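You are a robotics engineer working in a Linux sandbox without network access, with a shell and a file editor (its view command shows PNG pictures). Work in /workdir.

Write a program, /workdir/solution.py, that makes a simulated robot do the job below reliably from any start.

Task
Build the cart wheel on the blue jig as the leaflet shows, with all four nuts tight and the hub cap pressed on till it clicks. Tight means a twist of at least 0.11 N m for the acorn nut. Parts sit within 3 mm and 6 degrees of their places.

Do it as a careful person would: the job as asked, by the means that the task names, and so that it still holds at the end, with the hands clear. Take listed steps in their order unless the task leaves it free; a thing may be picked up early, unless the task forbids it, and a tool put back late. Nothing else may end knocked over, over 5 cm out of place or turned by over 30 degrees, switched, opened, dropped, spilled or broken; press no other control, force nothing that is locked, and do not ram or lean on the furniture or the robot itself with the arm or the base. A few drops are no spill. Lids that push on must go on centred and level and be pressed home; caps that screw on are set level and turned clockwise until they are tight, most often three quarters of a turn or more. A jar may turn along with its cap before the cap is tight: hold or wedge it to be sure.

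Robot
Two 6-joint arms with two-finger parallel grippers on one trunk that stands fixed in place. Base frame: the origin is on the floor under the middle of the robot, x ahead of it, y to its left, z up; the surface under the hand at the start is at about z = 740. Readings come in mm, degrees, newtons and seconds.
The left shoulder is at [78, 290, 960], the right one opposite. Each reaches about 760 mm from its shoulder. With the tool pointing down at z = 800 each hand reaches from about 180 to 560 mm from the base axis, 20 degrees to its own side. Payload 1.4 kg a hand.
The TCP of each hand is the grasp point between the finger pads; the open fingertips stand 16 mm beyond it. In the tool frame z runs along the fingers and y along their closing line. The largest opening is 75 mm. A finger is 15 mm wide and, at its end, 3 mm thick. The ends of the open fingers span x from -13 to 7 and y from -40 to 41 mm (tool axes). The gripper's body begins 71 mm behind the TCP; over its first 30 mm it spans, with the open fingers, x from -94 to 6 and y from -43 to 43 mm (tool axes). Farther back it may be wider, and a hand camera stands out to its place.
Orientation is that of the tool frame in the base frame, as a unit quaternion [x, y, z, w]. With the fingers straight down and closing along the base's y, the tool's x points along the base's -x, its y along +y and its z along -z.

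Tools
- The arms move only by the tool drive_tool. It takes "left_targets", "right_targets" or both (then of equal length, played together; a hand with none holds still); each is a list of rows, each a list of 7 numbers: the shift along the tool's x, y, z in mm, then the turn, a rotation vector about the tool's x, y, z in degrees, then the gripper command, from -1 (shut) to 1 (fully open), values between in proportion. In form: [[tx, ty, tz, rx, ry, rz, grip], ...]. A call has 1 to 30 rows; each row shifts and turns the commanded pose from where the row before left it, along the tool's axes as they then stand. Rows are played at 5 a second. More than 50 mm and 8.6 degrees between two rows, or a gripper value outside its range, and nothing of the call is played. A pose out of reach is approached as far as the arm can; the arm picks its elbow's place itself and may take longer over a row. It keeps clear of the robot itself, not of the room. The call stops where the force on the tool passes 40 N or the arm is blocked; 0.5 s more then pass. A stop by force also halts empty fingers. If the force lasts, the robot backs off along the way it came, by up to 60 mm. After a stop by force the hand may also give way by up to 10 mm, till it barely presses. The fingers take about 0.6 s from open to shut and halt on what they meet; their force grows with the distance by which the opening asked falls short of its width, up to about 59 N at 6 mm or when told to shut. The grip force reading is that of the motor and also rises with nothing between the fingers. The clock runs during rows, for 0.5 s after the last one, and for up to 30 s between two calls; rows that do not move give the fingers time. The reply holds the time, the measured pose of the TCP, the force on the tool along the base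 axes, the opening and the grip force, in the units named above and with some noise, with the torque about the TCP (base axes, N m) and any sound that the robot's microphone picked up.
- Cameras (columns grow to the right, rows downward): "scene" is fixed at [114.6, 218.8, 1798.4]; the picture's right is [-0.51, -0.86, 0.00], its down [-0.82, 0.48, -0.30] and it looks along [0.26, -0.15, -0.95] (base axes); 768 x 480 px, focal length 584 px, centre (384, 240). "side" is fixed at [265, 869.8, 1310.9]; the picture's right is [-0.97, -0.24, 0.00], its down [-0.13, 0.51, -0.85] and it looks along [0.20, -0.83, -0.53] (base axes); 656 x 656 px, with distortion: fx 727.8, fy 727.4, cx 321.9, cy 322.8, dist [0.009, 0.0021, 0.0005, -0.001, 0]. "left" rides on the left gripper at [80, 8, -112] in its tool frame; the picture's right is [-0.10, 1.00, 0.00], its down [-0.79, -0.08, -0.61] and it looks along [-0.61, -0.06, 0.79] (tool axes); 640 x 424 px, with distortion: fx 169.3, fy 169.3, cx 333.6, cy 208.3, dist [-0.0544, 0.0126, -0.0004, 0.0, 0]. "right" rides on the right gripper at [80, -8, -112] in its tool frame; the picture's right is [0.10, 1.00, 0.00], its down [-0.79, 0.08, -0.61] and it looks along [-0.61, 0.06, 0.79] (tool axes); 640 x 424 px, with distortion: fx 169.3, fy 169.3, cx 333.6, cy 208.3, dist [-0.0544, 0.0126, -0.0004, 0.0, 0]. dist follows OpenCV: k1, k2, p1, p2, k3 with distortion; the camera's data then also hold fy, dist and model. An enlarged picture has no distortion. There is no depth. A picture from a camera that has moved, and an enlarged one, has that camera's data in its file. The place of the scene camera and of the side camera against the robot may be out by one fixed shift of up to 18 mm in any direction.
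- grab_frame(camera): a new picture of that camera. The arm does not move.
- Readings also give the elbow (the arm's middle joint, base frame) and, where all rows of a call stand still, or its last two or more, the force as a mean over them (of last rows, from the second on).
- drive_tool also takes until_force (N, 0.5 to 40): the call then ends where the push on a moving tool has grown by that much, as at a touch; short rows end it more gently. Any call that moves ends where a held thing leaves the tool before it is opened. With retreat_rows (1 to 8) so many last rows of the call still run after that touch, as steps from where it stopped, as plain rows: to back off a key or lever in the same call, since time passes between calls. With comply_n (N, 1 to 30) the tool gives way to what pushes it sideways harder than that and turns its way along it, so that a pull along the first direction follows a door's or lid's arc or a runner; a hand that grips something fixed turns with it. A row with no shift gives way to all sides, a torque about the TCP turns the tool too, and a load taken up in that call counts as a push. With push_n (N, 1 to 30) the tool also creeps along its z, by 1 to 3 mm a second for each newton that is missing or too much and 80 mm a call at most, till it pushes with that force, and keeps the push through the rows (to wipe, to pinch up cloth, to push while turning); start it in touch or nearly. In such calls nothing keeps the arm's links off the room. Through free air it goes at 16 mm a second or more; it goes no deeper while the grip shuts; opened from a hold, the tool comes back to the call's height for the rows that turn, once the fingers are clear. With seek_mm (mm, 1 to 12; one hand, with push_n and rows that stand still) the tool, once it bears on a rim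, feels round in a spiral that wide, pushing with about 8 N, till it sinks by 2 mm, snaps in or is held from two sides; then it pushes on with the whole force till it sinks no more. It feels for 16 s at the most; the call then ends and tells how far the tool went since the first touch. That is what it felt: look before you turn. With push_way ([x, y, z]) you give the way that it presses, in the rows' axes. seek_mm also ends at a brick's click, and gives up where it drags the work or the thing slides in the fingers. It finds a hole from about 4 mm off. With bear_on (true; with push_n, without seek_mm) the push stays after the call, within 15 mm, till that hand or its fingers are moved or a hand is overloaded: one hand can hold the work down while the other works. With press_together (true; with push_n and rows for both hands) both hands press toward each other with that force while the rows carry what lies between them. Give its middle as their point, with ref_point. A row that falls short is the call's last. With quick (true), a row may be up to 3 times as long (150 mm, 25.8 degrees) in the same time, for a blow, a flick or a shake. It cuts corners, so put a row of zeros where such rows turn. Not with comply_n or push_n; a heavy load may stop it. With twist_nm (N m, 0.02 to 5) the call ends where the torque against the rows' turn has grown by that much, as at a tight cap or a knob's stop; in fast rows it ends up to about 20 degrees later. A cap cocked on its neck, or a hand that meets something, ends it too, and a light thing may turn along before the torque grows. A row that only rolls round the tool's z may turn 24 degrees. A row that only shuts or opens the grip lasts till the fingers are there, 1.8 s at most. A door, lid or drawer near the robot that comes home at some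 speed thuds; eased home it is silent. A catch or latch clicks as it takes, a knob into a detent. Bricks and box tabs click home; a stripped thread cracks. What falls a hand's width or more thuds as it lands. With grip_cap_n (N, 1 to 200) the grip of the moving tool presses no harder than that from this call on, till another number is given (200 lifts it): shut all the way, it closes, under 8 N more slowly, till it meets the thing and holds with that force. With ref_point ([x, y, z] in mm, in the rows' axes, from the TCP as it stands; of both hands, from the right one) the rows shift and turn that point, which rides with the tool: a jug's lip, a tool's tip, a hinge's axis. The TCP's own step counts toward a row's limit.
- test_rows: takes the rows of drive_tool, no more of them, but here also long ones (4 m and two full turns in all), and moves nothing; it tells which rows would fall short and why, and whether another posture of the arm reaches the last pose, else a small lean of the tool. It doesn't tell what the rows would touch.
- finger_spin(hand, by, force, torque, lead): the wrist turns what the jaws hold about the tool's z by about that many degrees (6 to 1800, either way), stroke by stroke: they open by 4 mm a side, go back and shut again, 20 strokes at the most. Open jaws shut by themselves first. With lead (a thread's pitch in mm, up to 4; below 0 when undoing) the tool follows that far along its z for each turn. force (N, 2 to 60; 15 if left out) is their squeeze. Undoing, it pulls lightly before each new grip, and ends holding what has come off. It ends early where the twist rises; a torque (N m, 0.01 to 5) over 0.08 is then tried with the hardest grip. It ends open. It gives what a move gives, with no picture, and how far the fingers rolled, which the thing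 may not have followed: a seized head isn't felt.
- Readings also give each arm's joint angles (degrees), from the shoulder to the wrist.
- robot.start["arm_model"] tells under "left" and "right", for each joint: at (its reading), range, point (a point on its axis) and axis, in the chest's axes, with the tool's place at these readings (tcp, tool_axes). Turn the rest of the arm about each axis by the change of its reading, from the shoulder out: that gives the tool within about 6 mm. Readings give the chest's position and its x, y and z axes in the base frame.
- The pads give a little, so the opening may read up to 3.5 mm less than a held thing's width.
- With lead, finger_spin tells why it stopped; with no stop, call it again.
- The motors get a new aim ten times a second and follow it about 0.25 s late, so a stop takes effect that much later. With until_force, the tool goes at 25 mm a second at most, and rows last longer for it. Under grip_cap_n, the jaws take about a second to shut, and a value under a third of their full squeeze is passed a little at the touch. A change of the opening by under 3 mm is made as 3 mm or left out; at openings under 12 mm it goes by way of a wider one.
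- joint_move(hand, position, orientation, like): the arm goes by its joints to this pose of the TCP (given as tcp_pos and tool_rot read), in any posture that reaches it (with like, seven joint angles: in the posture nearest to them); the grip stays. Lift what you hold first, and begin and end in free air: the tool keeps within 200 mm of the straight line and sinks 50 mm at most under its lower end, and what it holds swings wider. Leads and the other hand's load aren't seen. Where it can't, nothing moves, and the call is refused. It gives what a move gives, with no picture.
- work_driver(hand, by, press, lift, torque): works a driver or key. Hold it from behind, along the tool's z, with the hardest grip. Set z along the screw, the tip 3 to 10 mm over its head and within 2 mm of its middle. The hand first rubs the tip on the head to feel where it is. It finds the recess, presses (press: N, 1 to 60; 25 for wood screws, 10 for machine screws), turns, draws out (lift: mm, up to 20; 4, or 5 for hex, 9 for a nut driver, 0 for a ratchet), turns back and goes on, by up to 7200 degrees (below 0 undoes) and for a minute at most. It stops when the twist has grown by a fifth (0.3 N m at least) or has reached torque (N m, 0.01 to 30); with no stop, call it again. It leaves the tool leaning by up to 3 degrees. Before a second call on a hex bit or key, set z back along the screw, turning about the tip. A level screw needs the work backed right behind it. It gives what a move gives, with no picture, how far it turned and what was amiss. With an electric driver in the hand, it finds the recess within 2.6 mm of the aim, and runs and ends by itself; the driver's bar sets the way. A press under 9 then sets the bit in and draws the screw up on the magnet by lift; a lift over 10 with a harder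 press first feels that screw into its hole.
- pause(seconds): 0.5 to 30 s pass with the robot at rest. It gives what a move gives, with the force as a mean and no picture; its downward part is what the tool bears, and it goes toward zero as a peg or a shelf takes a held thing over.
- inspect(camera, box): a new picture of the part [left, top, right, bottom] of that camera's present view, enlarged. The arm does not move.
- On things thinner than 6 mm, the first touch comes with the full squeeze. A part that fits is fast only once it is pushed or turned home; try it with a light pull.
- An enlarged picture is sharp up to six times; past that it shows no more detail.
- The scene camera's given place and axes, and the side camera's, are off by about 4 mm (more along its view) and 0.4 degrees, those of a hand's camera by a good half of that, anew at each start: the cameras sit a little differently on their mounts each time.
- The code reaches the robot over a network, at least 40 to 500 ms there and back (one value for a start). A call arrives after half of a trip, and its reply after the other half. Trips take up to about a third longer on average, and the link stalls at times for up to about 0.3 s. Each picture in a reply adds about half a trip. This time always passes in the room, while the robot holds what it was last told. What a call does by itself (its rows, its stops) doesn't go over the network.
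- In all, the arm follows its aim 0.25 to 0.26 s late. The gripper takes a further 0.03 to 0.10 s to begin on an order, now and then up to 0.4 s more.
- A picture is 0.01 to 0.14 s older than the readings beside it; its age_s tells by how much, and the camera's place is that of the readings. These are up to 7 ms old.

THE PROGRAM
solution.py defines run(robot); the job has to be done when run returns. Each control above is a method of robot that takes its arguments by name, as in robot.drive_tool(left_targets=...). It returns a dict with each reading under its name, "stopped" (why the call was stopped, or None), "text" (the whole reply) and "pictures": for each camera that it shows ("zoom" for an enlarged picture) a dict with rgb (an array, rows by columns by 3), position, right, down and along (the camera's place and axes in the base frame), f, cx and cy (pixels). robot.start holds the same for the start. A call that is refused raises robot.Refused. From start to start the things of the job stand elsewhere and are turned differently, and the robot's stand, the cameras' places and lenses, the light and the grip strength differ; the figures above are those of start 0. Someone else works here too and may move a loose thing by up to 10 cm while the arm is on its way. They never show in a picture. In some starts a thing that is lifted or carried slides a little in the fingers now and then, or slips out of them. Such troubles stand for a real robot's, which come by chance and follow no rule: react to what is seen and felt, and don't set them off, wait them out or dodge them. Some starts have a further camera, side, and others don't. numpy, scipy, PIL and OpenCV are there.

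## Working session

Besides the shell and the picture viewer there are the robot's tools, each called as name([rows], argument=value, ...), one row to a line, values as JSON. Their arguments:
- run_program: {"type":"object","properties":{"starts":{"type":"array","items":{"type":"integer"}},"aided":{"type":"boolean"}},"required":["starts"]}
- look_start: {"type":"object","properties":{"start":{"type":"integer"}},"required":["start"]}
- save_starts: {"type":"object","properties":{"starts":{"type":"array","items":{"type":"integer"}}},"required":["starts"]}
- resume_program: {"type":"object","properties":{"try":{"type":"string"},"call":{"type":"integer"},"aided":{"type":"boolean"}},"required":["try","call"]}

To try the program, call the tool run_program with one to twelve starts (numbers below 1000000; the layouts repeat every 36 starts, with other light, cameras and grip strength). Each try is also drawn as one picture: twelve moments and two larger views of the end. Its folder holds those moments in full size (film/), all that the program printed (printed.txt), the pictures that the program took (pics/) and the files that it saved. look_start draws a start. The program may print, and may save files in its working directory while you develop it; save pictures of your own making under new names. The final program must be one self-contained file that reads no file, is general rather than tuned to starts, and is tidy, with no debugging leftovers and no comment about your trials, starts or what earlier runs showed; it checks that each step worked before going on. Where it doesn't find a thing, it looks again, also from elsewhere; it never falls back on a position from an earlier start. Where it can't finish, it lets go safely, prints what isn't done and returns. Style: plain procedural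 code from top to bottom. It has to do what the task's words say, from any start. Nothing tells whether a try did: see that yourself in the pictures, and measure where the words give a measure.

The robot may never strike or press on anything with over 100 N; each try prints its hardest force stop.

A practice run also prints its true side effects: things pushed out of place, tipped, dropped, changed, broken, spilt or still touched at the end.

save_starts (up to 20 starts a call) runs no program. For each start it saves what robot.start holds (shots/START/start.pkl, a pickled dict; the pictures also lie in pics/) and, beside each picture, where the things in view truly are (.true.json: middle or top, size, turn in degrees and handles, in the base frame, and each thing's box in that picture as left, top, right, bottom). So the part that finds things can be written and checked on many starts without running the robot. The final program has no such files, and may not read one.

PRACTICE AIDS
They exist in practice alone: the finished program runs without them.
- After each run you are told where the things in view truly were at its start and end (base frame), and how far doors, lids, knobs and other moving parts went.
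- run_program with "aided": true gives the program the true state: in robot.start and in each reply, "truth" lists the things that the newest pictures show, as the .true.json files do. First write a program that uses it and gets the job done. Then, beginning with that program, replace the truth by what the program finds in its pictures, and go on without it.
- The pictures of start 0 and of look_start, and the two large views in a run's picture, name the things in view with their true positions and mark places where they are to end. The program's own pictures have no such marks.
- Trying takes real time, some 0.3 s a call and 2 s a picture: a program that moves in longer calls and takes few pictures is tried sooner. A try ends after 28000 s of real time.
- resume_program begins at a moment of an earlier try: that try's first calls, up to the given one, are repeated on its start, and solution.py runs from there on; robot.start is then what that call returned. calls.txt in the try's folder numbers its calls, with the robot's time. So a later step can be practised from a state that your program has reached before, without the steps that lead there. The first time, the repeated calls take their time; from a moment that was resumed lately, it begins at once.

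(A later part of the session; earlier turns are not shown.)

```bash
cd /workdir; sed -n 330,640p src/p8_place.py; cat dev/steps.py
```

```text
        dbg('   pulled', first, last, miss)  #D
        if found and miss[2] < entry + 0.8 and norm(miss[:2]) < 2:
            nut.update(seat=facing(nut, seat, yaw_of(hand_pose(hand))), started=True)
            relax(hand)
            return
    raise Trouble('a nut does not catch its thread')


def torque_on(hand, seat):
    """The torque with which the hand turns something clockwise about the seat, its joints' friction included."""
    arm = arms[hand]
    return (arm['moment'] + np.cross(hand_pose(hand)[:3, 3] - seat[:3, 3], arm['force']) / 1000)[2]


def stroke(hand, holding, seat, start, end, step):
    """Turns the gripped nut in steps. Tells whether it resisted: by its torque, or by prising the jaws apart."""
    width = arms[hand]['width']
    yaws = np.linspace(start, end, max(int((start - end) / step + 0.7), 1) + 1)
    for first, last in zip(yaws, yaws[1:]):
        swing(hand, holding, first, last, 9 if step > 30 else 4)
        dbg('   stroke', first, yaw_of(hand_pose(hand)), arms[hand]['width'], arms[hand]['moment'][2], torque_on(hand, seat), miss_of(hand, holding(last), CORNER)[:3])  #D
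        if torque_on(hand, seat) > TIGHT or arms[hand]['width'] > width + 0.8:
            return True
    return False


def plan_strokes(nut):
    """The hand that best turns the nut, its tilt, and its first and last yaw."""
    others, plans = [thing for thing in assembly() if thing is not nut], []
    for hand, tilt in itertools.product(SIDE, range(18, 55, 6)):
        grasps = [grasp_at('nut', nut['seat'], yaw, tilt, 0, 2) for yaw in YAWS]
        worth, *ends = best_swing(np.array([merit(hand, grasp, NUT_OPENING, others) for grasp in grasps]))
        plans.append((worth - 0.05 * tilt, hand, tilt, *ends))
    dbg('plan', max(plans))  #D
    return max(plans)[1:]


def tighten(nut):
    """Turns the nut down stroke by stroke, until it is seated and has resisted in two strokes running."""
    hand, tilt, first, last = plan_strokes(nut)
    nut['hand'], seat = hand, nut['seat']
    height, flat = offset(nut, seat)[2], yaw_of(nut['pose']) + 30

    def holding(yaw):
        return grasp_at('nut', seat, yaw, tilt, 0, max(height, 0) + 1)
    watch(OTHER[hand])
    travel(hand, shift(z=30) @ holding(last), NUT_OPENING)
    unseen, resisted, astride = 360, False, False
    for _ in range(3000 // (first - last) + 10):
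        start = first + 5 - (first + 5 - flat) % 60
        start += 60 * (start < last + 15)
        swing(hand, lambda yaw: shift(z=0 if astride else 30) @ holding(yaw), yaw_of(hand_pose(hand)), start, 9)
        if not astride:
            sight(nut, 6)
            move(hand, holding(start), pace=8)
        if (unseen > 300 or resisted or not astride) and sight(nut):
            height, unseen = (height + offset(nut, seat)[2]) / 2, 0
            dbg('   nut', height, offset(nut, seat), nut['match'])  #D
        settle(hand, holding(start), CORNER, (2.5, 2.5, 2, 3, 3, 6), 2)
        set_fingers(hand, 0, 3, grip_cap_n=GRIPS['nut'].squeeze)
        was, astride = resisted, holds(hand, 'nut')
        resisted = astride and stroke(hand, holding, seat, start, last, 7 if was else 20 if height < 0.9 else 120)
        if astride:
            flat = yaw_of(hand_pose(hand))
            unseen, height = unseen + start - flat, height - (start - flat) * PITCH / 360
            nut['pose'] = seat @ pose(rz(flat - 30 - yaw_of(seat)), (0, 0, max(height, 0)))
        relax(hand, NUT_OPENING)
        done = was and resisted and height < 1
        astride = astride and norm(miss_of(hand, holding(flat), CORNER)[:2]) < 6
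        if done or not astride:
            dbg('   lifted', done)  #D
            move(hand, shift(z=30) @ hand_pose(hand), pace=8)
        if done:
            return
    raise Trouble('a nut does not get tight')


def carry(part):
    """Holds a part that has been taken over its seat, the other hand watching."""
    kind, hand = part['kind'], part['holder']
    watch(OTHER[hand])
    part['seat'] = turned_seat(part, part['seat'])
    travel(hand, over(part, part['seat'], max(SEATS[kind].entry + 18, PIN_TOP + 12 - SEATS[kind].height)))
    if not sight_surely(part, 8, lambda _: True):
        raise Trouble(f'the {kind} is not to be seen in the fingers')
    if joint_room(hand, over(part, part['seat'], SEATS[kind].entry)) < -3:
        raise Trouble(f'the {kind} lies askew in the fingers')


def held_flat(part):
    """Whether the hand leans so far that its camera would lose a washer behind the wheel's rim."""
    return part['kind'] == 'washer' and abs(hand_pose(part['holder'])[2, 2]) < np.cos(45 * RAD)


def bring(part):
    """Brings a part onto its guide and down it; False if it has ended somewhere else."""
    try:
        if 'grip' in part:
            grip_again(part)
        elif not take(part):
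            return False
        elif part['kind'] in FALLEN or held_flat(part):
            put_back(part)
            return False
        else:
            carry(part)
        (start_nut if part['kind'] == 'nut' else set_in)(part)
        return let_go(part, 0.4)
    except Slip as slip:
        print(slip)
        dbg('SLIP', place_of(part)[:3, 3])  #D
        return let_go(part, 0.6)
    except Trouble as trouble:
        if not part['holder']:
            raise
        print(trouble)
        dbg('PUT BACK', trouble)  #D
        put_back(part)
        return False


def resting_near(views, kind, middle, spots):
    """The part of that kind that best fits the views, if it rested on one of the spots round the middle."""
    trials = []
    for yaw in range(0, KINDS[kind].symmetry or 1, 20):
        thing = thing_of(kind, pose(rz(yaw), middle))
        step_by, score = best_shift(views, [thing], spots - middle, assembly())
        trials.append((score, step_by @ thing['pose']))
    thing['pose'] = max(trials, key=lambda trial: trial[0])[1]
    locate(views, thing, 2, assembly(), 10, 2)
    return {**thing, 'pose': stood(thing, middle[2])}


def parts_on_faces(views, kind):
    """The parts of that kind which the views show resting on a level face of what is built, best first."""
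    built, jig, trials = [thing['kind'] for thing in [world['jig'], *world['built']]], world['jig']['pose'], []
    for height, inner, outer in (face for owner, cover, face in FACES if owner in built and cover not in built):
        spots = level_grid(outer, 1.5)
        off_studs = norm(spots[:, None, :2] - STUDS, axis=2).min(1) > 10
        spots = spots[off_studs & (inner < norm(spots, axis=1)) & (norm(spots, axis=1) < outer)]
        spots = apply(jig, spots + [0, 0, height])
        for middle in apply(jig, corners(8, inner + outer, height)):
            near = spots[norm(spots - middle, axis=1) < outer / 2]
            trials += [resting_near(views, name, middle, near) for name in SHAPES if upright(name) == kind]
    dbg('on wheel', [(t['pose'][:3, 3].round(), round(t['match'], 2), t['count']) for t in trials if t['match'] > 0.5])  #D
    return sorted((thing for thing in trials if thing['match'] > 0.7 and thing['count'] > 25),
                  key=lambda thing: -thing['match'])


def yellow_on_wheel(view):
    """Places on the wheel where the view shows a washer's colour but no washer is known, best first."""
    share = in_brass(view)['brass'] * (silhouette_mask(view, known_washers()) == 0)
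    cells = level_grid(50 * CELL, CELL).reshape(101, 101, 3)
    spots = apply(world['jig']['pose'], cells + [0, 0, 53])
    score = cv2.GaussianBlur(sample(share, pixels(view, apply(inv(eye_of(view)), spots))), (0, 0), 4)
    peaks = (score > 0.05) & (score == cv2.dilate(score, np.ones((13, 13)))) & (norm(cells, axis=-1) < 100)
    dbg('yellow', spots[peaks].round().tolist(), score[peaks])  #D
    return spots[peaks][np.argsort(-score[peaks])[:3]]


def find_on_wheel(kind):
    """Looks for a small part that has fallen onto what is built: for a washer by its colour, else by its edges."""
    hub = apply(world['jig']['pose'], (0, 0, 45))
    for place in WATCHES:
        if kind not in missing() or KINDS[kind].outer > 25:
            return
        for hand in SIDE:
            watch(hand, place)
        views = against_built([view for view in (look(hand, hub, 280) for hand in SIDE) if view], assembly(), hub, 8)
        if kind == 'washer':
            for spot in [spot for view in views for spot in yellow_on_wheel(view)]:
                if kind in missing() and is_new(spot):
                    washer = stray_washer('left' if spot[1] > hub[1] else 'right', spot)
                    if washer['match'] > 0.55:
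                        note(washer)
        elif views:
            for thing in parts_on_faces(views, kind):
                note(thing)


def search(kind, near):
    """Looks for a missing part on the table and on the wheel, beginning near a place."""
    if norm(near[:2] - world['jig']['pose'][:2, 3]) < 100:
        find_on_wheel(kind)
    survey(near, kind)


def seat_of(kind, stud):
    return world['jig']['pose'] @ pose(rz(30 if kind == 'bolt' else 0), (*stud, SEATS[kind].height))


def next_part(kind, stud):
    """A loose part of that kind, with its seat: one that lies on the wheel, or else the nearest."""
    for searches_left in (3, 2, 1, 0):
        parts = [thing for thing in world['loose'] if upright(thing['kind']) == kind]
        if parts:
            part = min(parts, key=lambda thing: (thing['pose'][2, 3] < TABLE + 30, thing['pose'][0, 3]))
            part['seat'] = seat_of(kind, stud)
            return part
        if searches_left:
            search(kind, world['jig']['pose'][:3, 3])
    raise Trouble(f'no {kind} was found that a hand can take')


def check_washer(stud):
    """Looks whether the washer still lies on that stud, and builds it in again if it is found anywhere else."""
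    seat = seat_of('washer', stud)
    washers = [thing for thing in world['built'] if thing['kind'] == 'washer']
    washer = min(washers, key=lambda thing: norm(offset(thing, seat)[:2]))
    for hand in SIDE:
        watch(hand)

    def in_place(_):
        return washer['match'] > 0.6 and seated(washer)
    seen = sight_surely(washer, 8, in_place) and in_place(washer)
    dbg('WASHER', seen, offset(washer, seat), washer['match'], washer['count'])  #D
    if not seen:
        forget(washer)
        search('washer', seat[:3, 3])
        if 'washer' not in missing():
            return build_in('washer', stud)
        print('A washer is not to be seen.')
        world['built'].append(washer)
    count_in(washer)


def build_in(kind, stud):
    """Builds one part in, and does again what has not worked."""
    part, world['heard'] = None, []
    for _ in range(14):
        if kind == 'nut' and not part:
            check_washer(stud)
        part = part or next_part(kind, stud)
        if not bring(part):
            forget(part)
            search(kind, part['pose'][:3, 3])
            part = None
            continue
        if kind in PRESSES:
            press_home(part)
        if part.get('started'):
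            tighten(part)
        if seated(part):
            count_in(part)
            return
    raise Trouble(f'the {kind} does not get onto its seat')


def fetch_washers():
    """Lays those washers on the open table which the wheel, once built, would put out of reach."""
    wheel = [thing_of(kind, seat_of(kind, (0, 0))) for kind in ('tyre', 'white rim half', 'upper bearing')]
    for _ in range(10):
        washers = known_washers()
        for washer in washers:
            washer['seat'] = seat_of('washer', STUDS[0])
        shut_in = [washer for washer in washers
                   if washer['kind'] in FALLEN or best_grasp(washer, wheel)[0] < best_grasp(washer, [])[0] - 3]
        if not shut_in:
            return
        washer = shut_in[0]
        try:
            if take(washer):
                put_back(washer)
        except Slip:
            open_hand(washer)
        forget(washer)
        survey(washer['pose'][:3, 3], 'washer')


# ---------------------------------------------------------------- the job

MIDST = [(0, 0)]
LEAFLET = [(kind, stud) for kind, studs in (
    ('bolt', STUDS), ('lower bearing', MIDST), ('spacer', MIDST), ('red rim half', MIDST), ('upper bearing', MIDST),
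    ('tyre', MIDST), ('white rim half', MIDST), ('washer', STUDS), ('nut', STUDS), ('seal', MIDST), ('cap', MIDST),
) for stud in studs]


def clear_away():
    """Sets down what is still held, and takes both hands out of the way."""
    for hand, arm in arms.items():
        if arm['held']:
            put_back(arm['held'])
        elif arm['width'] < 45 and hand_pose(hand)[2, 3] < TABLE + 100:
            relax(hand, arm['width'] + 8)
    for hand in SIDE:
        park(hand)


def run(robot):
    steps = list(LEAFLET)
    wake(robot)
    try:
        get_ready()
        survey()
        find_rail()
        fetch_washers()
        while steps:
            build_in(*steps[0])
            steps.pop(0)
    except (Trouble, robot.Refused) as trouble:
        print(f'Stopped: {trouble}.')
    try:
        clear_away()
    except (Trouble, robot.Refused) as trouble:
        print(f'The hands are not clear: {trouble}.')
    print('Not done: ' + ', '.join(kind for kind, _ in steps) if steps else 'The wheel is built.')
_take=take
def take(part):
    if not _take(part): return False
    if not DROPS or not world['built']: return True
    rng=DEV.setdefault('rng',np.random.default_rng(int(world['jig']['pose'][0,3]*1000)+SEED))
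    if upright(part['kind']) in DROPS and part['kind'] not in FALLEN and DEV.get('dropped')!=len(world['built']):
        DEV['dropped']=len(world['built']); h=part['holder']; J=world['jig']['pose']; mode=rng.choice(['lift','way','wheel','stud'],p=[.3,.2,.3,.2])
        if mode=='lift' and part['kind']=='washer' and part['home'][2,3]<TABLE+8: mode='way'
        if mode=='lift':
            move(h,shift(*(world['rail'][:3,:3]@[rng.choice([-1,1,1])*rng.uniform(5,20),0,-5]))@hand_pose(h),pace=6)
        else:
            here=place_of(part)[:3,3]; to=unit((here-J[:3,3])*[1,1,0])
            spot={'way':J[:3,3]+to*rng.uniform(85,135),'wheel':J[:3,3]+rz(rng.uniform(0,360))@[rng.uniform(15,60),0,0],'stud':part['seat'][:3,3]+rng.normal(0,4,3)}[mode]
            spot[2]=TABLE+(88 if mode=='stud' else 105)
            travel(h,max((over(part,pose(rz(y),spot),0) for y in range(0,360,10)),key=lambda p:merit(h,p,30,assembly())))
        dbg('DROP',mode,place_of(part)[:3,3])
        set_fingers(h,GRIPS[part['kind']].width+15); raise Slip('dropped on purpose')
    return True
def run(robot):
    if FROM: restore(Spy(robot),f'/workdir/runs/{FROM}.pkl')
    else:
        wake(Spy(robot)); get_ready(); checkpoint('cal')
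        survey(); dbg('missing',missing(),[(t['kind'][:3],*t['pose'][:2,3].round()) for t in world['loose']]); find_rail(); checkpoint('s'); fetch_washers(); dbg('washers',[t['pose'][:3,3].round() for t in world['loose'] if t['kind']=='washer']); checkpoint('0')
    try:
        for i in range(len(world['built']),UPTO):
            DEV['limit']=DEV['t']+(1300 if LEAFLET[i][0]=="nut" else 1000) if DEV['t'] else 1e9
            dbg('STEP',i,LEAFLET[i]);build_in(*LEAFLET[i]);checkpoint(str(i+1))
    except (Trouble,Abort) as e:
        DEV['limit']=1e9
        dbg('TROUBLE',e); print('TROUBLE',i,repr(e)); checkpoint('trouble')
        for h in SIDE: world['robot'].grab_frame(camera=h)
    clear_away()
```

```bash
cd /workdir; cat src/p1_geom.py src/p2_arm.py src/dbg.py
```

```text
"""Builds the cart wheel on the blue jig. Lengths are in mm, angles in degrees, forces in N."""
import itertools
from collections import namedtuple
from contextlib import suppress

import cv2
import numpy as np
from numpy.linalg import inv, norm
from scipy.linalg import block_diag
from scipy.spatial import ConvexHull
from scipy.spatial.transform import Rotation

cv2.setNumThreads(1)

TABLE = 740.0
SIDE = {'left': 1, 'right': -1}
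OTHER = {'left': 'right', 'right': 'left'}
RAD = np.pi / 180

world = {}      # the robot, the jig, the loose parts and the parts that are built in
arms = {}       # what is known of each arm


class Trouble(Exception):
    """A step that cannot be finished."""


class Slip(Trouble):
    """A held part has left the fingers."""


# ---------------------------------------------------------------- geometry

def rx(a):
    c, s = np.cos(a * RAD), np.sin(a * RAD)
    return np.array([[1, 0, 0], [0, c, -s], [0, s, c]])


def ry(a):
    c, s = np.cos(a * RAD), np.sin(a * RAD)
    return np.array([[c, 0, s], [0, 1, 0], [-s, 0, c]])


def rz(a):
    c, s = np.cos(a * RAD), np.sin(a * RAD)
    return np.array([[c, -s, 0], [s, c, 0], [0, 0, 1]])


def pose(rot=None, at=(0, 0, 0)):
    out = np.eye(4)
    out[:3, 3] = at
    if rot is not None:
        out[:3, :3] = rot
    return out


def shift(x=0.0, y=0.0, z=0.0):
    return pose(at=(x, y, z))


def apply(frame, points):
    return np.asarray(points, float) @ frame[:3, :3].T + frame[:3, 3]


def twist(six):
    return pose(Rotation.from_rotvec(six[3:], degrees=True).as_matrix(), six[:3])


def untwist(frame):
    return np.r_[frame[:3, 3], Rotation.from_matrix(frame[:3, :3]).as_rotvec(degrees=True)]


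def unit(v):
    return v / (norm(v, axis=-1, keepdims=True) + 1e-12)


def wrap(angle, period=360.0):
    return (angle + period / 2) % period - period / 2


def yaw_of(frame):
    """Turn about the vertical, for upright parts and for hands whose closing line is level."""
    return np.arctan2(-frame[0, 1], frame[1, 1]) / RAD


def pointing(yaw, tilt):
    """Fingers down, their tips leaning by tilt towards the heading yaw."""
    return rz(yaw) @ ry(180 - tilt)


def blend(a, b, share):
    step = untwist(inv(a) @ b)
    return a @ twist(step * share)


# ---------------------------------------------------------------- the arms

LOWEST = np.array([-140, -80, 26, -83, 8, -110.0])
HIGHEST = np.array([165, 112, 168, 83, 172, 110.0])
FRICTION = np.array([0.5, 1.7, 0.9, 0.9, 0.7, 0.75])        # how far each joint trails its aim
SCATTER = np.array([0.1, 0.22, 0.3, 0.2, 0.16, 0.2])        # how well each joint makes a small step
STIFFNESS = np.array([80, 80, 80, 10, 10, 10.0]) * RAD      # N m for each degree
ERROR_SIZES = np.r_[30, 30, 6, 0.02, 0.02, 4, [3] * 6, [3] * 6, [0.2] * 6, [1.0] * 6]
MIDDLE = np.array([30, 45, 70, 40, 90, 0.0])


def links(hand, q):
    """The frames of the six joints and of the tool, as the motors read them."""
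    s = SIDE[hand]
    steps = [pose(rz(-s * q[0]), (60, 300 * s, 960)), pose(ry(q[1]), (20, 0, 0)), pose(ry(q[2]), (0, 0, 264)),
             pose(ry(q[3]), (-60, 0, 245)), pose(rx(-s * (q[4] - 90)), (0, 0, 74)), pose(rz(-s * q[5])),
             shift(44, 0, 166.3)]
    return list(itertools.accumulate(steps, np.matmul))


def jacobian(hand, q, point):
    """Shift of the point and turn of the tool for one degree of each joint."""
    f, s = links(hand, q), SIDE[hand]
    axes = np.array([-s * f[0][:3, 2], f[1][:3, 1], f[2][:3, 1], f[3][:3, 1], -s * f[4][:3, 0], -s * f[5][:3, 2]])
    levers = point - np.array([frame[:3, 3] for frame in f[:6]])
    return np.vstack([np.cross(axes, levers).T * RAD, axes.T])


def solve_joints(hand, tool):
    s, rot = SIDE[hand], tool[:3, :3]
    wrist = tool[:3, 3] - rot @ [44, 0, 166.3] - [60, 300 * s, 960]
    swing = np.arctan2(wrist[1], wrist[0]) / RAD
    rot = rz(-swing) @ rot
    pitch, side = np.arctan2(rot[0, 2], rot[2, 2]) / RAD % 360, -np.arcsin(rot[1, 2]) / RAD
    rot = rx(-side) @ ry(-pitch) @ rot
    out, up = norm(wrist[:2]) - 20 - 74 * np.sin(pitch * RAD), wrist[2] - 74 * np.cos(pitch * RAD)
    upper, fore = 264, np.hypot(60, 245)
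    bend = np.arccos(np.clip((out ** 2 + up ** 2 - upper ** 2 - fore ** 2) / (2 * upper * fore), -1, 1))
    shoulder = (np.arctan2(out, up) - np.arctan2(fore * np.sin(bend), upper + fore * np.cos(bend))) / RAD
    elbow = (bend + np.arctan2(60, 245)) / RAD
    roll = np.arctan2(rot[1, 0], rot[0, 0]) / RAD
    return np.array([-s * swing, shoulder, elbow, pitch - shoulder - elbow, 90 - s * side, -s * roll])


def error_terms(hand, q, play):
    """The arm's errors: of its foot, of its joints (zero, play, scale) and of its hand."""
    e = arms[hand]['errors']
    return twist(e[:6]), e[6:12] - e[18:24] * play + e[24:] * (q - MIDDLE) / 100, twist(e[12:18])


def model_pose(hand, q, play):
    foot, joints, palm = error_terms(hand, q, play)
    return foot @ links(hand, q + joints)[-1] @ palm


def hand_pose(hand):
    """Where the fingers truly are, as far as known."""
    arm = arms[hand]
    return arm['patch'] @ model_pose(hand, arm['q'], arm['play'])


def joints_for(hand, target):
    arm = arms[hand]
    foot, _, palm = error_terms(hand, MIDDLE, 0)
    q = solve_joints(hand, inv(arm['patch'] @ foot) @ target @ inv(palm))
    return q - error_terms(hand, q, arm['play'])[1]


def joint_room(hand, target):
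    q = joints_for(hand, target)
    return min((q - LOWEST).min(), (HIGHEST - q).min())


def fit_errors(hand):
    """Fits the arm's errors to all poses that its camera has measured against the jig."""
    arm = arms[hand]
    spread = np.array([0.4, 0.4, 0.4, 0.12, 0.12, 0.12])
    for _ in range(4):
        normal, right = np.diag(ERROR_SIZES ** -2.0), -arm['errors'] / ERROR_SIZES ** 2
        for q, play, seen in arm['sightings']:
            foot, joints, _ = error_terms(hand, q, play)
            here = model_pose(hand, q, play)
            miss = untwist(inv(here) @ world['jig']['pose'] @ seen) / spread
            local = np.kron(np.eye(2), here[:3, :3].T)
            by_foot = np.eye(6)
            by_foot[:3, 3:] = np.cross(np.eye(3), here[:3, 3] - foot[:3, 3]).T * RAD
            by_joint = (local @ np.kron(np.eye(2), foot[:3, :3])
                        @ jacobian(hand, q + joints, apply(inv(foot), here[:3, 3])))
            rows = np.hstack([local @ by_foot, by_joint, np.eye(6), -by_joint * play, by_joint * (q - MIDDLE) / 100])
            rows /= spread[:, None]
            weight = 1 / (1 + miss @ miss / 30)
            normal += weight * rows.T @ rows
            right += weight * rows.T @ miss
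        arm['errors'] = arm['errors'] + np.linalg.solve(normal, right)


def read_tool(reply, hand):
    return pose(Rotation.from_quat(reply[hand + '_tool_rot']).as_matrix(), reply[hand + '_tcp_pos'])


def read_joints(reply, hand):
    """The joint readings, with their rounding made good from the tool's pose."""
    q, tool = np.array(reply[hand + '_joint angles'])[[0, 1, 3, 4, 5, 6]], read_tool(reply, hand)
    here = links(hand, q)[-1]
    rows = jacobian(hand, q, here[:3, 3])
    miss = np.r_[tool[:3, 3] - here[:3, 3], untwist(tool @ inv(here))[3:]]
    return q + np.linalg.solve(rows.T @ rows + np.eye(6), rows.T @ miss)


def take_readings(reply):
    for hand, arm in arms.items():
        q = read_joints(reply, hand)
        arm['play'], arm['q'] = np.clip(arm['play'] + (q - arm['q']) / 0.17, -1, 1), q
        arm['width'] = reply[hand + '_grip_width']
        arm['force'] = np.array(reply[hand + '_wrist_force'])
        arm['moment'] = np.array(reply[hand + '_moment'])


def rows_between(a, b, opening, quick):
    step = untwist(inv(a) @ b)
    n = int(max(norm(step[:3]) / 48, norm(step[3:]) / 8.3) / (3 if quick else 1)) + 1
    stops = [blend(a, b, i / n) for i in range(n + 1)]
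    return [[*map(float, untwist(inv(p) @ r)), float(opening / 37.5 - 1)] for p, r in zip(stops, stops[1:])]


def regain(hand):
    """After rows that fell short, brings the arm to a known aim close to where it is."""
    arm, robot = arms[hand], world['robot']
    for lift in (0, 15, 40, 80):
        tool = shift(lift / 2, lift / 2 * SIDE[hand], lift) @ links(hand, arm['q'])[-1]
        q = solve_joints(hand, tool)
        try:
            take_readings(robot.joint_move(hand=hand, position=tool[:3, 3].tolist(), like=np.insert(q, 2, 0).tolist(),
                                           orientation=Rotation.from_matrix(tool[:3, :3]).as_quat().tolist()))
        except robot.Refused:
            continue
        arm['aim'], arm['side'] = q, np.zeros(6)
        return
    raise Trouble(f'the {hand} arm is stuck')


def send(hand, aims, opening=None, **options):
    """Plays joint aims, one a row. The opening is one value or one for each aim."""
    arm = arms[hand]
    openings = np.broadcast_to(arm['opening'] if opening is None else opening, len(aims))
    tools = [links(hand, q)[-1] for q in [arm['aim'], *aims]]
    rows = [row for a, b, o in zip(tools, tools[1:], openings) for row in rows_between(a, b, o, options.get('quick'))]
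    arm['aim'], arm['opening'] = aims[-1], openings[-1]
    for first in range(0, len(rows), 30):
        reply = world['robot'].drive_tool(**{hand + '_targets': rows[first:first + 30]}, **options)
        take_readings(reply)
        world['heard'] += [line for line in reply['text'].splitlines() if line.startswith('heard')]
        if reply['stopped']:
            arm['aim'], arm['side'] = arm['q'], np.zeros(6)
            break
        if 'out of reach' in reply['text']:
            regain(hand)
            break
    if arm['held']:
        kind = arm['held']['kind']
        least = GRIPS[kind].width - GRIPS[kind].slack - (3.5 if kind in SLANTS else 0.5)
        if 'left the tool' in str(reply['stopped']) or arm['width'] < least:
            raise Slip(f'the {kind} has slipped out of the fingers')


def bend(hand, point, force, q=None):
    """How far the aims must lie beyond the joints for a point of the hand to press with that force."""
    return jacobian(hand, arms[hand]['q'] if q is None else q, point)[:3].T @ force / RAD / 1000 / STIFFNESS


def burden(hand):
    """How far the aims must lead to carry what the hand holds."""
    held = arms[hand]['held']
    return bend(hand, place_of(held)[:3, 3], [0, 0, WEIGHTS.get(held['kind'], 0)]) if held else np.zeros(6)


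def trail(hand, side):
    """How far the aims must lead for the joints to move to these sides."""
    back, forth = arms[hand]['lead']
    return (forth + back) / 2 + side * (forth - back) / 2 + burden(hand)


def learn_trail(hand, slid, rate):
    """Joints that have just slid to rest show how far they trail."""
    arm = arms[hand]
    behind = arm['aim'] - arm['q'] - burden(hand)
    for j in np.flatnonzero(slid):
        way, side = int(arm['side'][j] > 0), arm['side'][j]
        found = np.clip(behind[j], side * FRICTION[j] - 2.5, side * FRICTION[j] + 2.5)
        arm['lead'][[way, 1 - way], j] += rate * (found - arm['lead'][way, j]) * np.array([1, 0.4])


def follow(hand, path, opening=None, extra=0.0, free=True, **options):
    """Takes the joints along a path, their aims leading by what friction takes, plus extra."""
    arm = arms[hand]
    aims, turned_at, run = [], arm['q'].copy(), np.zeros(6)
    for q, more in zip(path, np.broadcast_to(extra, (len(path), 6))):
        going = abs(q - turned_at) > 0.12
        side = np.where(going, np.sign(q - turned_at), arm['side'])
        run = run * (side == arm['side']) + going * abs(q - turned_at)
        arm['side'], turned_at = side, np.where(going, q, turned_at)
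        aims.append(q + trail(hand, arm['side']) + more)
    send(hand, aims, opening, **options)
    if free:
        learn_trail(hand, run > 0.7, 0.4)


def eased(n):
    return (1 - np.cos(np.arange(1, n + 1) * np.pi / n)) / 2


def line_to(hand, start, end, pace):
    """Joint path of a straight, eased move; pace is the mean step of a row."""
    step = untwist(inv(start) @ end)
    n = int(max(norm(step[:3]) / pace, norm(step[3:]) / min(5, pace / 3))) + 2
    path = [joints_for(hand, blend(start, end, share)) for share in eased(n)]
    return [np.clip(q, LOWEST - [0, 0, 8, 3, 3, 4], HIGHEST + 3) for q in path]


def move(hand, *targets, pace=25, opening=None, free=True):
    stops = [hand_pose(hand), *targets]
    path = [q for a, b in zip(stops, stops[1:]) for q in line_to(hand, a, b, pace)]
    follow(hand, path + path[-1:], opening, free=free)


def miss_of(hand, target, point):
    """Shift of a point of the hand, and turn, that would bring the hand to the target."""
    here = hand_pose(hand)
    return np.r_[apply(target, point) - apply(here, point), untwist(target @ inv(here))[3:]]


def nudge(hand, miss, point, allowed):
    """One small correction, by those joints that promise to leave the least of the miss."""
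    arm = arms[hand]
    rows = jacobian(hand, arm['q'], apply(hand_pose(hand), point)) / allowed[:, None]
    miss = miss / allowed
    best = (np.inf,)
    for chosen in itertools.product((False, True), repeat=6):
        chosen = np.array(chosen)
        if chosen.any():
            part = rows[:, chosen]
            step = np.linalg.solve(part.T @ part + 0.01 * np.eye(chosen.sum()), part.T @ miss)
            cost = norm(miss - part @ step) ** 2 + 0.5 * norm(part * SCATTER[chosen]) ** 2
            if cost < best[0]:
                best = (cost, chosen, step)
    _, chosen, step = best
    before, goal = arm['q'], arm['q'].copy()
    goal[chosen] += step
    arm['side'][chosen] = np.sign(step)
    aim = goal + trail(hand, arm['side'] * chosen)
    send(hand, [aim, aim])
    arm['asked'] = goal - before  #D
    learn_trail(hand, chosen & ((abs(arm['q'] - before) > 0.22) | (abs(goal - before) > 0.45)), 0.4)


def settle(hand, target, point=(0, 0, 0), allowed=(1, 1, 1, 1.5, 1.5, 1.5), tries=6):
    """Corrects the hand's pose until each part of its miss is about within what is allowed."""
    allowed = np.array(allowed, float)
    for _ in range(tries):
        miss = miss_of(hand, target, point)
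        if norm(miss / allowed) < 1.3:
            return True
        nudge(hand, miss, point, allowed)
    return norm(miss_of(hand, target, point) / allowed) < 1.3


def set_fingers(hand, opening, rows=3, **options):
    send(hand, [arms[hand]['aim']] * rows, opening, **options)


def relax(hand, opening=None):
    """Takes the strain out of the joints, and then sets the fingers."""
    arm = arms[hand]
    arm['side'] = np.zeros(6)
    rest = arm['q'] + trail(hand, arm['side'])
    send(hand, [rest] * 5, [arm['opening']] * 2 + [arm['opening'] if opening is None else opening] * 3)


def shoulder_way(hand, point):
    """The point's shift for each mm that the shoulder alone lowers it, and the joints' turn for that."""
    column = jacobian(hand, arms[hand]['q'], point)[:3, 1]
    return column / -column[2], np.eye(6)[1] / -column[2]


def sink(hand, point, depth):
    """Lowers the point by the shoulder alone, the other joints resting."""
    arm = arms[hand]
    arm['side'] = np.eye(6)[1]
    first, step = arm['q'] + trail(hand, arm['side']), shoulder_way(hand, point)[1] * depth
    send(hand, [first + step * share for share in (0, 0.25, 0.5, 0.75, 1, 1)])


def touch_down(hand, point, gap):
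    """Lowers the point until the hand stops following, and leaves it resting there."""
    for depth in (max(gap, 0) + 4, 5, 5):
        before = hand_pose(hand)[2, 3]
        sink(hand, point, depth)
        dbg('   touch', depth, before - hand_pose(hand)[2, 3])  #D
        if before - hand_pose(hand)[2, 3] < depth - 2.5:
            break
    relax(hand)

# ---------------------------------------------------------------- DEV
import pickle, time, os, copy
np.set_printoptions(precision=2, suppress=True, linewidth=200)
DEV = dict(calls=0, pics=0, fits=0, t=0, log=open('log.txt', 'a', buffering=1), t0=time.time())
def dbg(*a):
    print(f"[{DEV['calls']}|{DEV['t']:.0f}s]", *[f'{x:.2f}' if isinstance(x, (float, np.floating)) else x for x in a], file=DEV['log'])
class Abort(Exception): pass
class Spy:
    def __init__(s, r): s.r = r; s.start = r.start; s.Refused = r.Refused
    def __getattr__(s, name):
        def call(**kw):
            if DEV['t'] > DEV.get('limit', 1e9): DEV['limit'] = 1e9; raise Abort()
            out = getattr(s.r, name)(**kw); DEV['calls'] += 1; DEV['t'] = out.get('time', DEV['t'])
            if name in ('inspect', 'grab_frame'): DEV['pics'] += 1
            else:
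                DEV['reply'] = out
                for l in out['text'].split('\n'):
                    if not l.startswith(('stops so far', 'time', 'left_', 'right_', 'chest', 'left joints', 'right joints')): dbg('   >>', l[:300])
            if 'truth' in out: DEV['truth'] = out['truth']
            return out
        return call
_picture_of, _fit = picture_of, fit
def picture_of(hand, box):
    v = _picture_of(hand, box); v['n'] = DEV['pics']; v['call'] = DEV['calls']; return v
def lite(x):
    if isinstance(x, dict) and 'rgb' in x: return {k: copy.deepcopy(v) for k, v in x.items() if k not in ('rgb', 'slopes', 'fingers')}
    return {k: copy.deepcopy(v) for k, v in x.items() if k != 'shape'}
def keep(tag, views, things=(), **more):
    with open('views.pkl', 'ab') as f:
        pickle.dump(dict(tag=tag, views=[lite(v) for v in views if v], things=[lite(t) for t in things], mounts={h: arms[h]['mount'] for h in arms}, **more), f)
def fit(views, things, free, screens=(), **kw):
    allt = [*things, *screens]; items = [*views, *allt]
    pre = [lite(x) for x in items]
    _fit(views, things, free, screens, **kw)
    DEV['fits'] += 1
    keep('fit', views, allt, n=len(things), pre=pre, free=[([x is i for x in items].index(True), s) for i, s in free], kw=kw, call=DEV['calls'], id=DEV['fits'])
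def checkpoint(name):
    w = {k: v for k, v in world.items() if k != 'robot'}
    pickle.dump((w, arms, DEV['calls']), open(f'state_{name}.pkl', 'wb')); dbg('CHECKPOINT', name, f"real {time.time()-DEV['t0']:.0f} cpu {time.process_time():.0f}")
def restore(robot, path):
    w, a, DEV['calls'] = pickle.load(open(path, 'rb')); world.update(w, robot=robot, heard=[]); arms.update(a)
    for t in [world['jig'], *world['loose'], *world['built'], *[x['held'] for x in arms.values() if x['held']]]: t['shape'] = SHAPES.get(t['kind'],t['shape'])
    world.setdefault('rail',None); world.setdefault('misses',[])
    for t in world['built']:
        if 'seat' in t: t['shape']=BUILT_SHAPES.get(t['kind'],t['shape'])
_send=send
def send(hand,aims,opening=None,**o):
    a=arms[hand]; q0,aim0,lead=a['q'].copy(),a['aim'].copy(),a['lead'].copy()
    try: _send(hand,aims,opening,**o)
    finally:
        import inspect as _i
        with open('sends.pkl','ab') as f: pickle.dump(dict(call=DEV['calls'],hand=hand,by=[x.function for x in _i.stack(0)[1:4]],q0=q0,aim0=aim0,aims=np.array(aims),q=a['q'].copy(),aim=a['aim'].copy(),side=a['side'].copy(),lead=lead,burden=burden(hand),force=a['force'].copy(),held=a['held'] and a['held']['kind']),f)
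```

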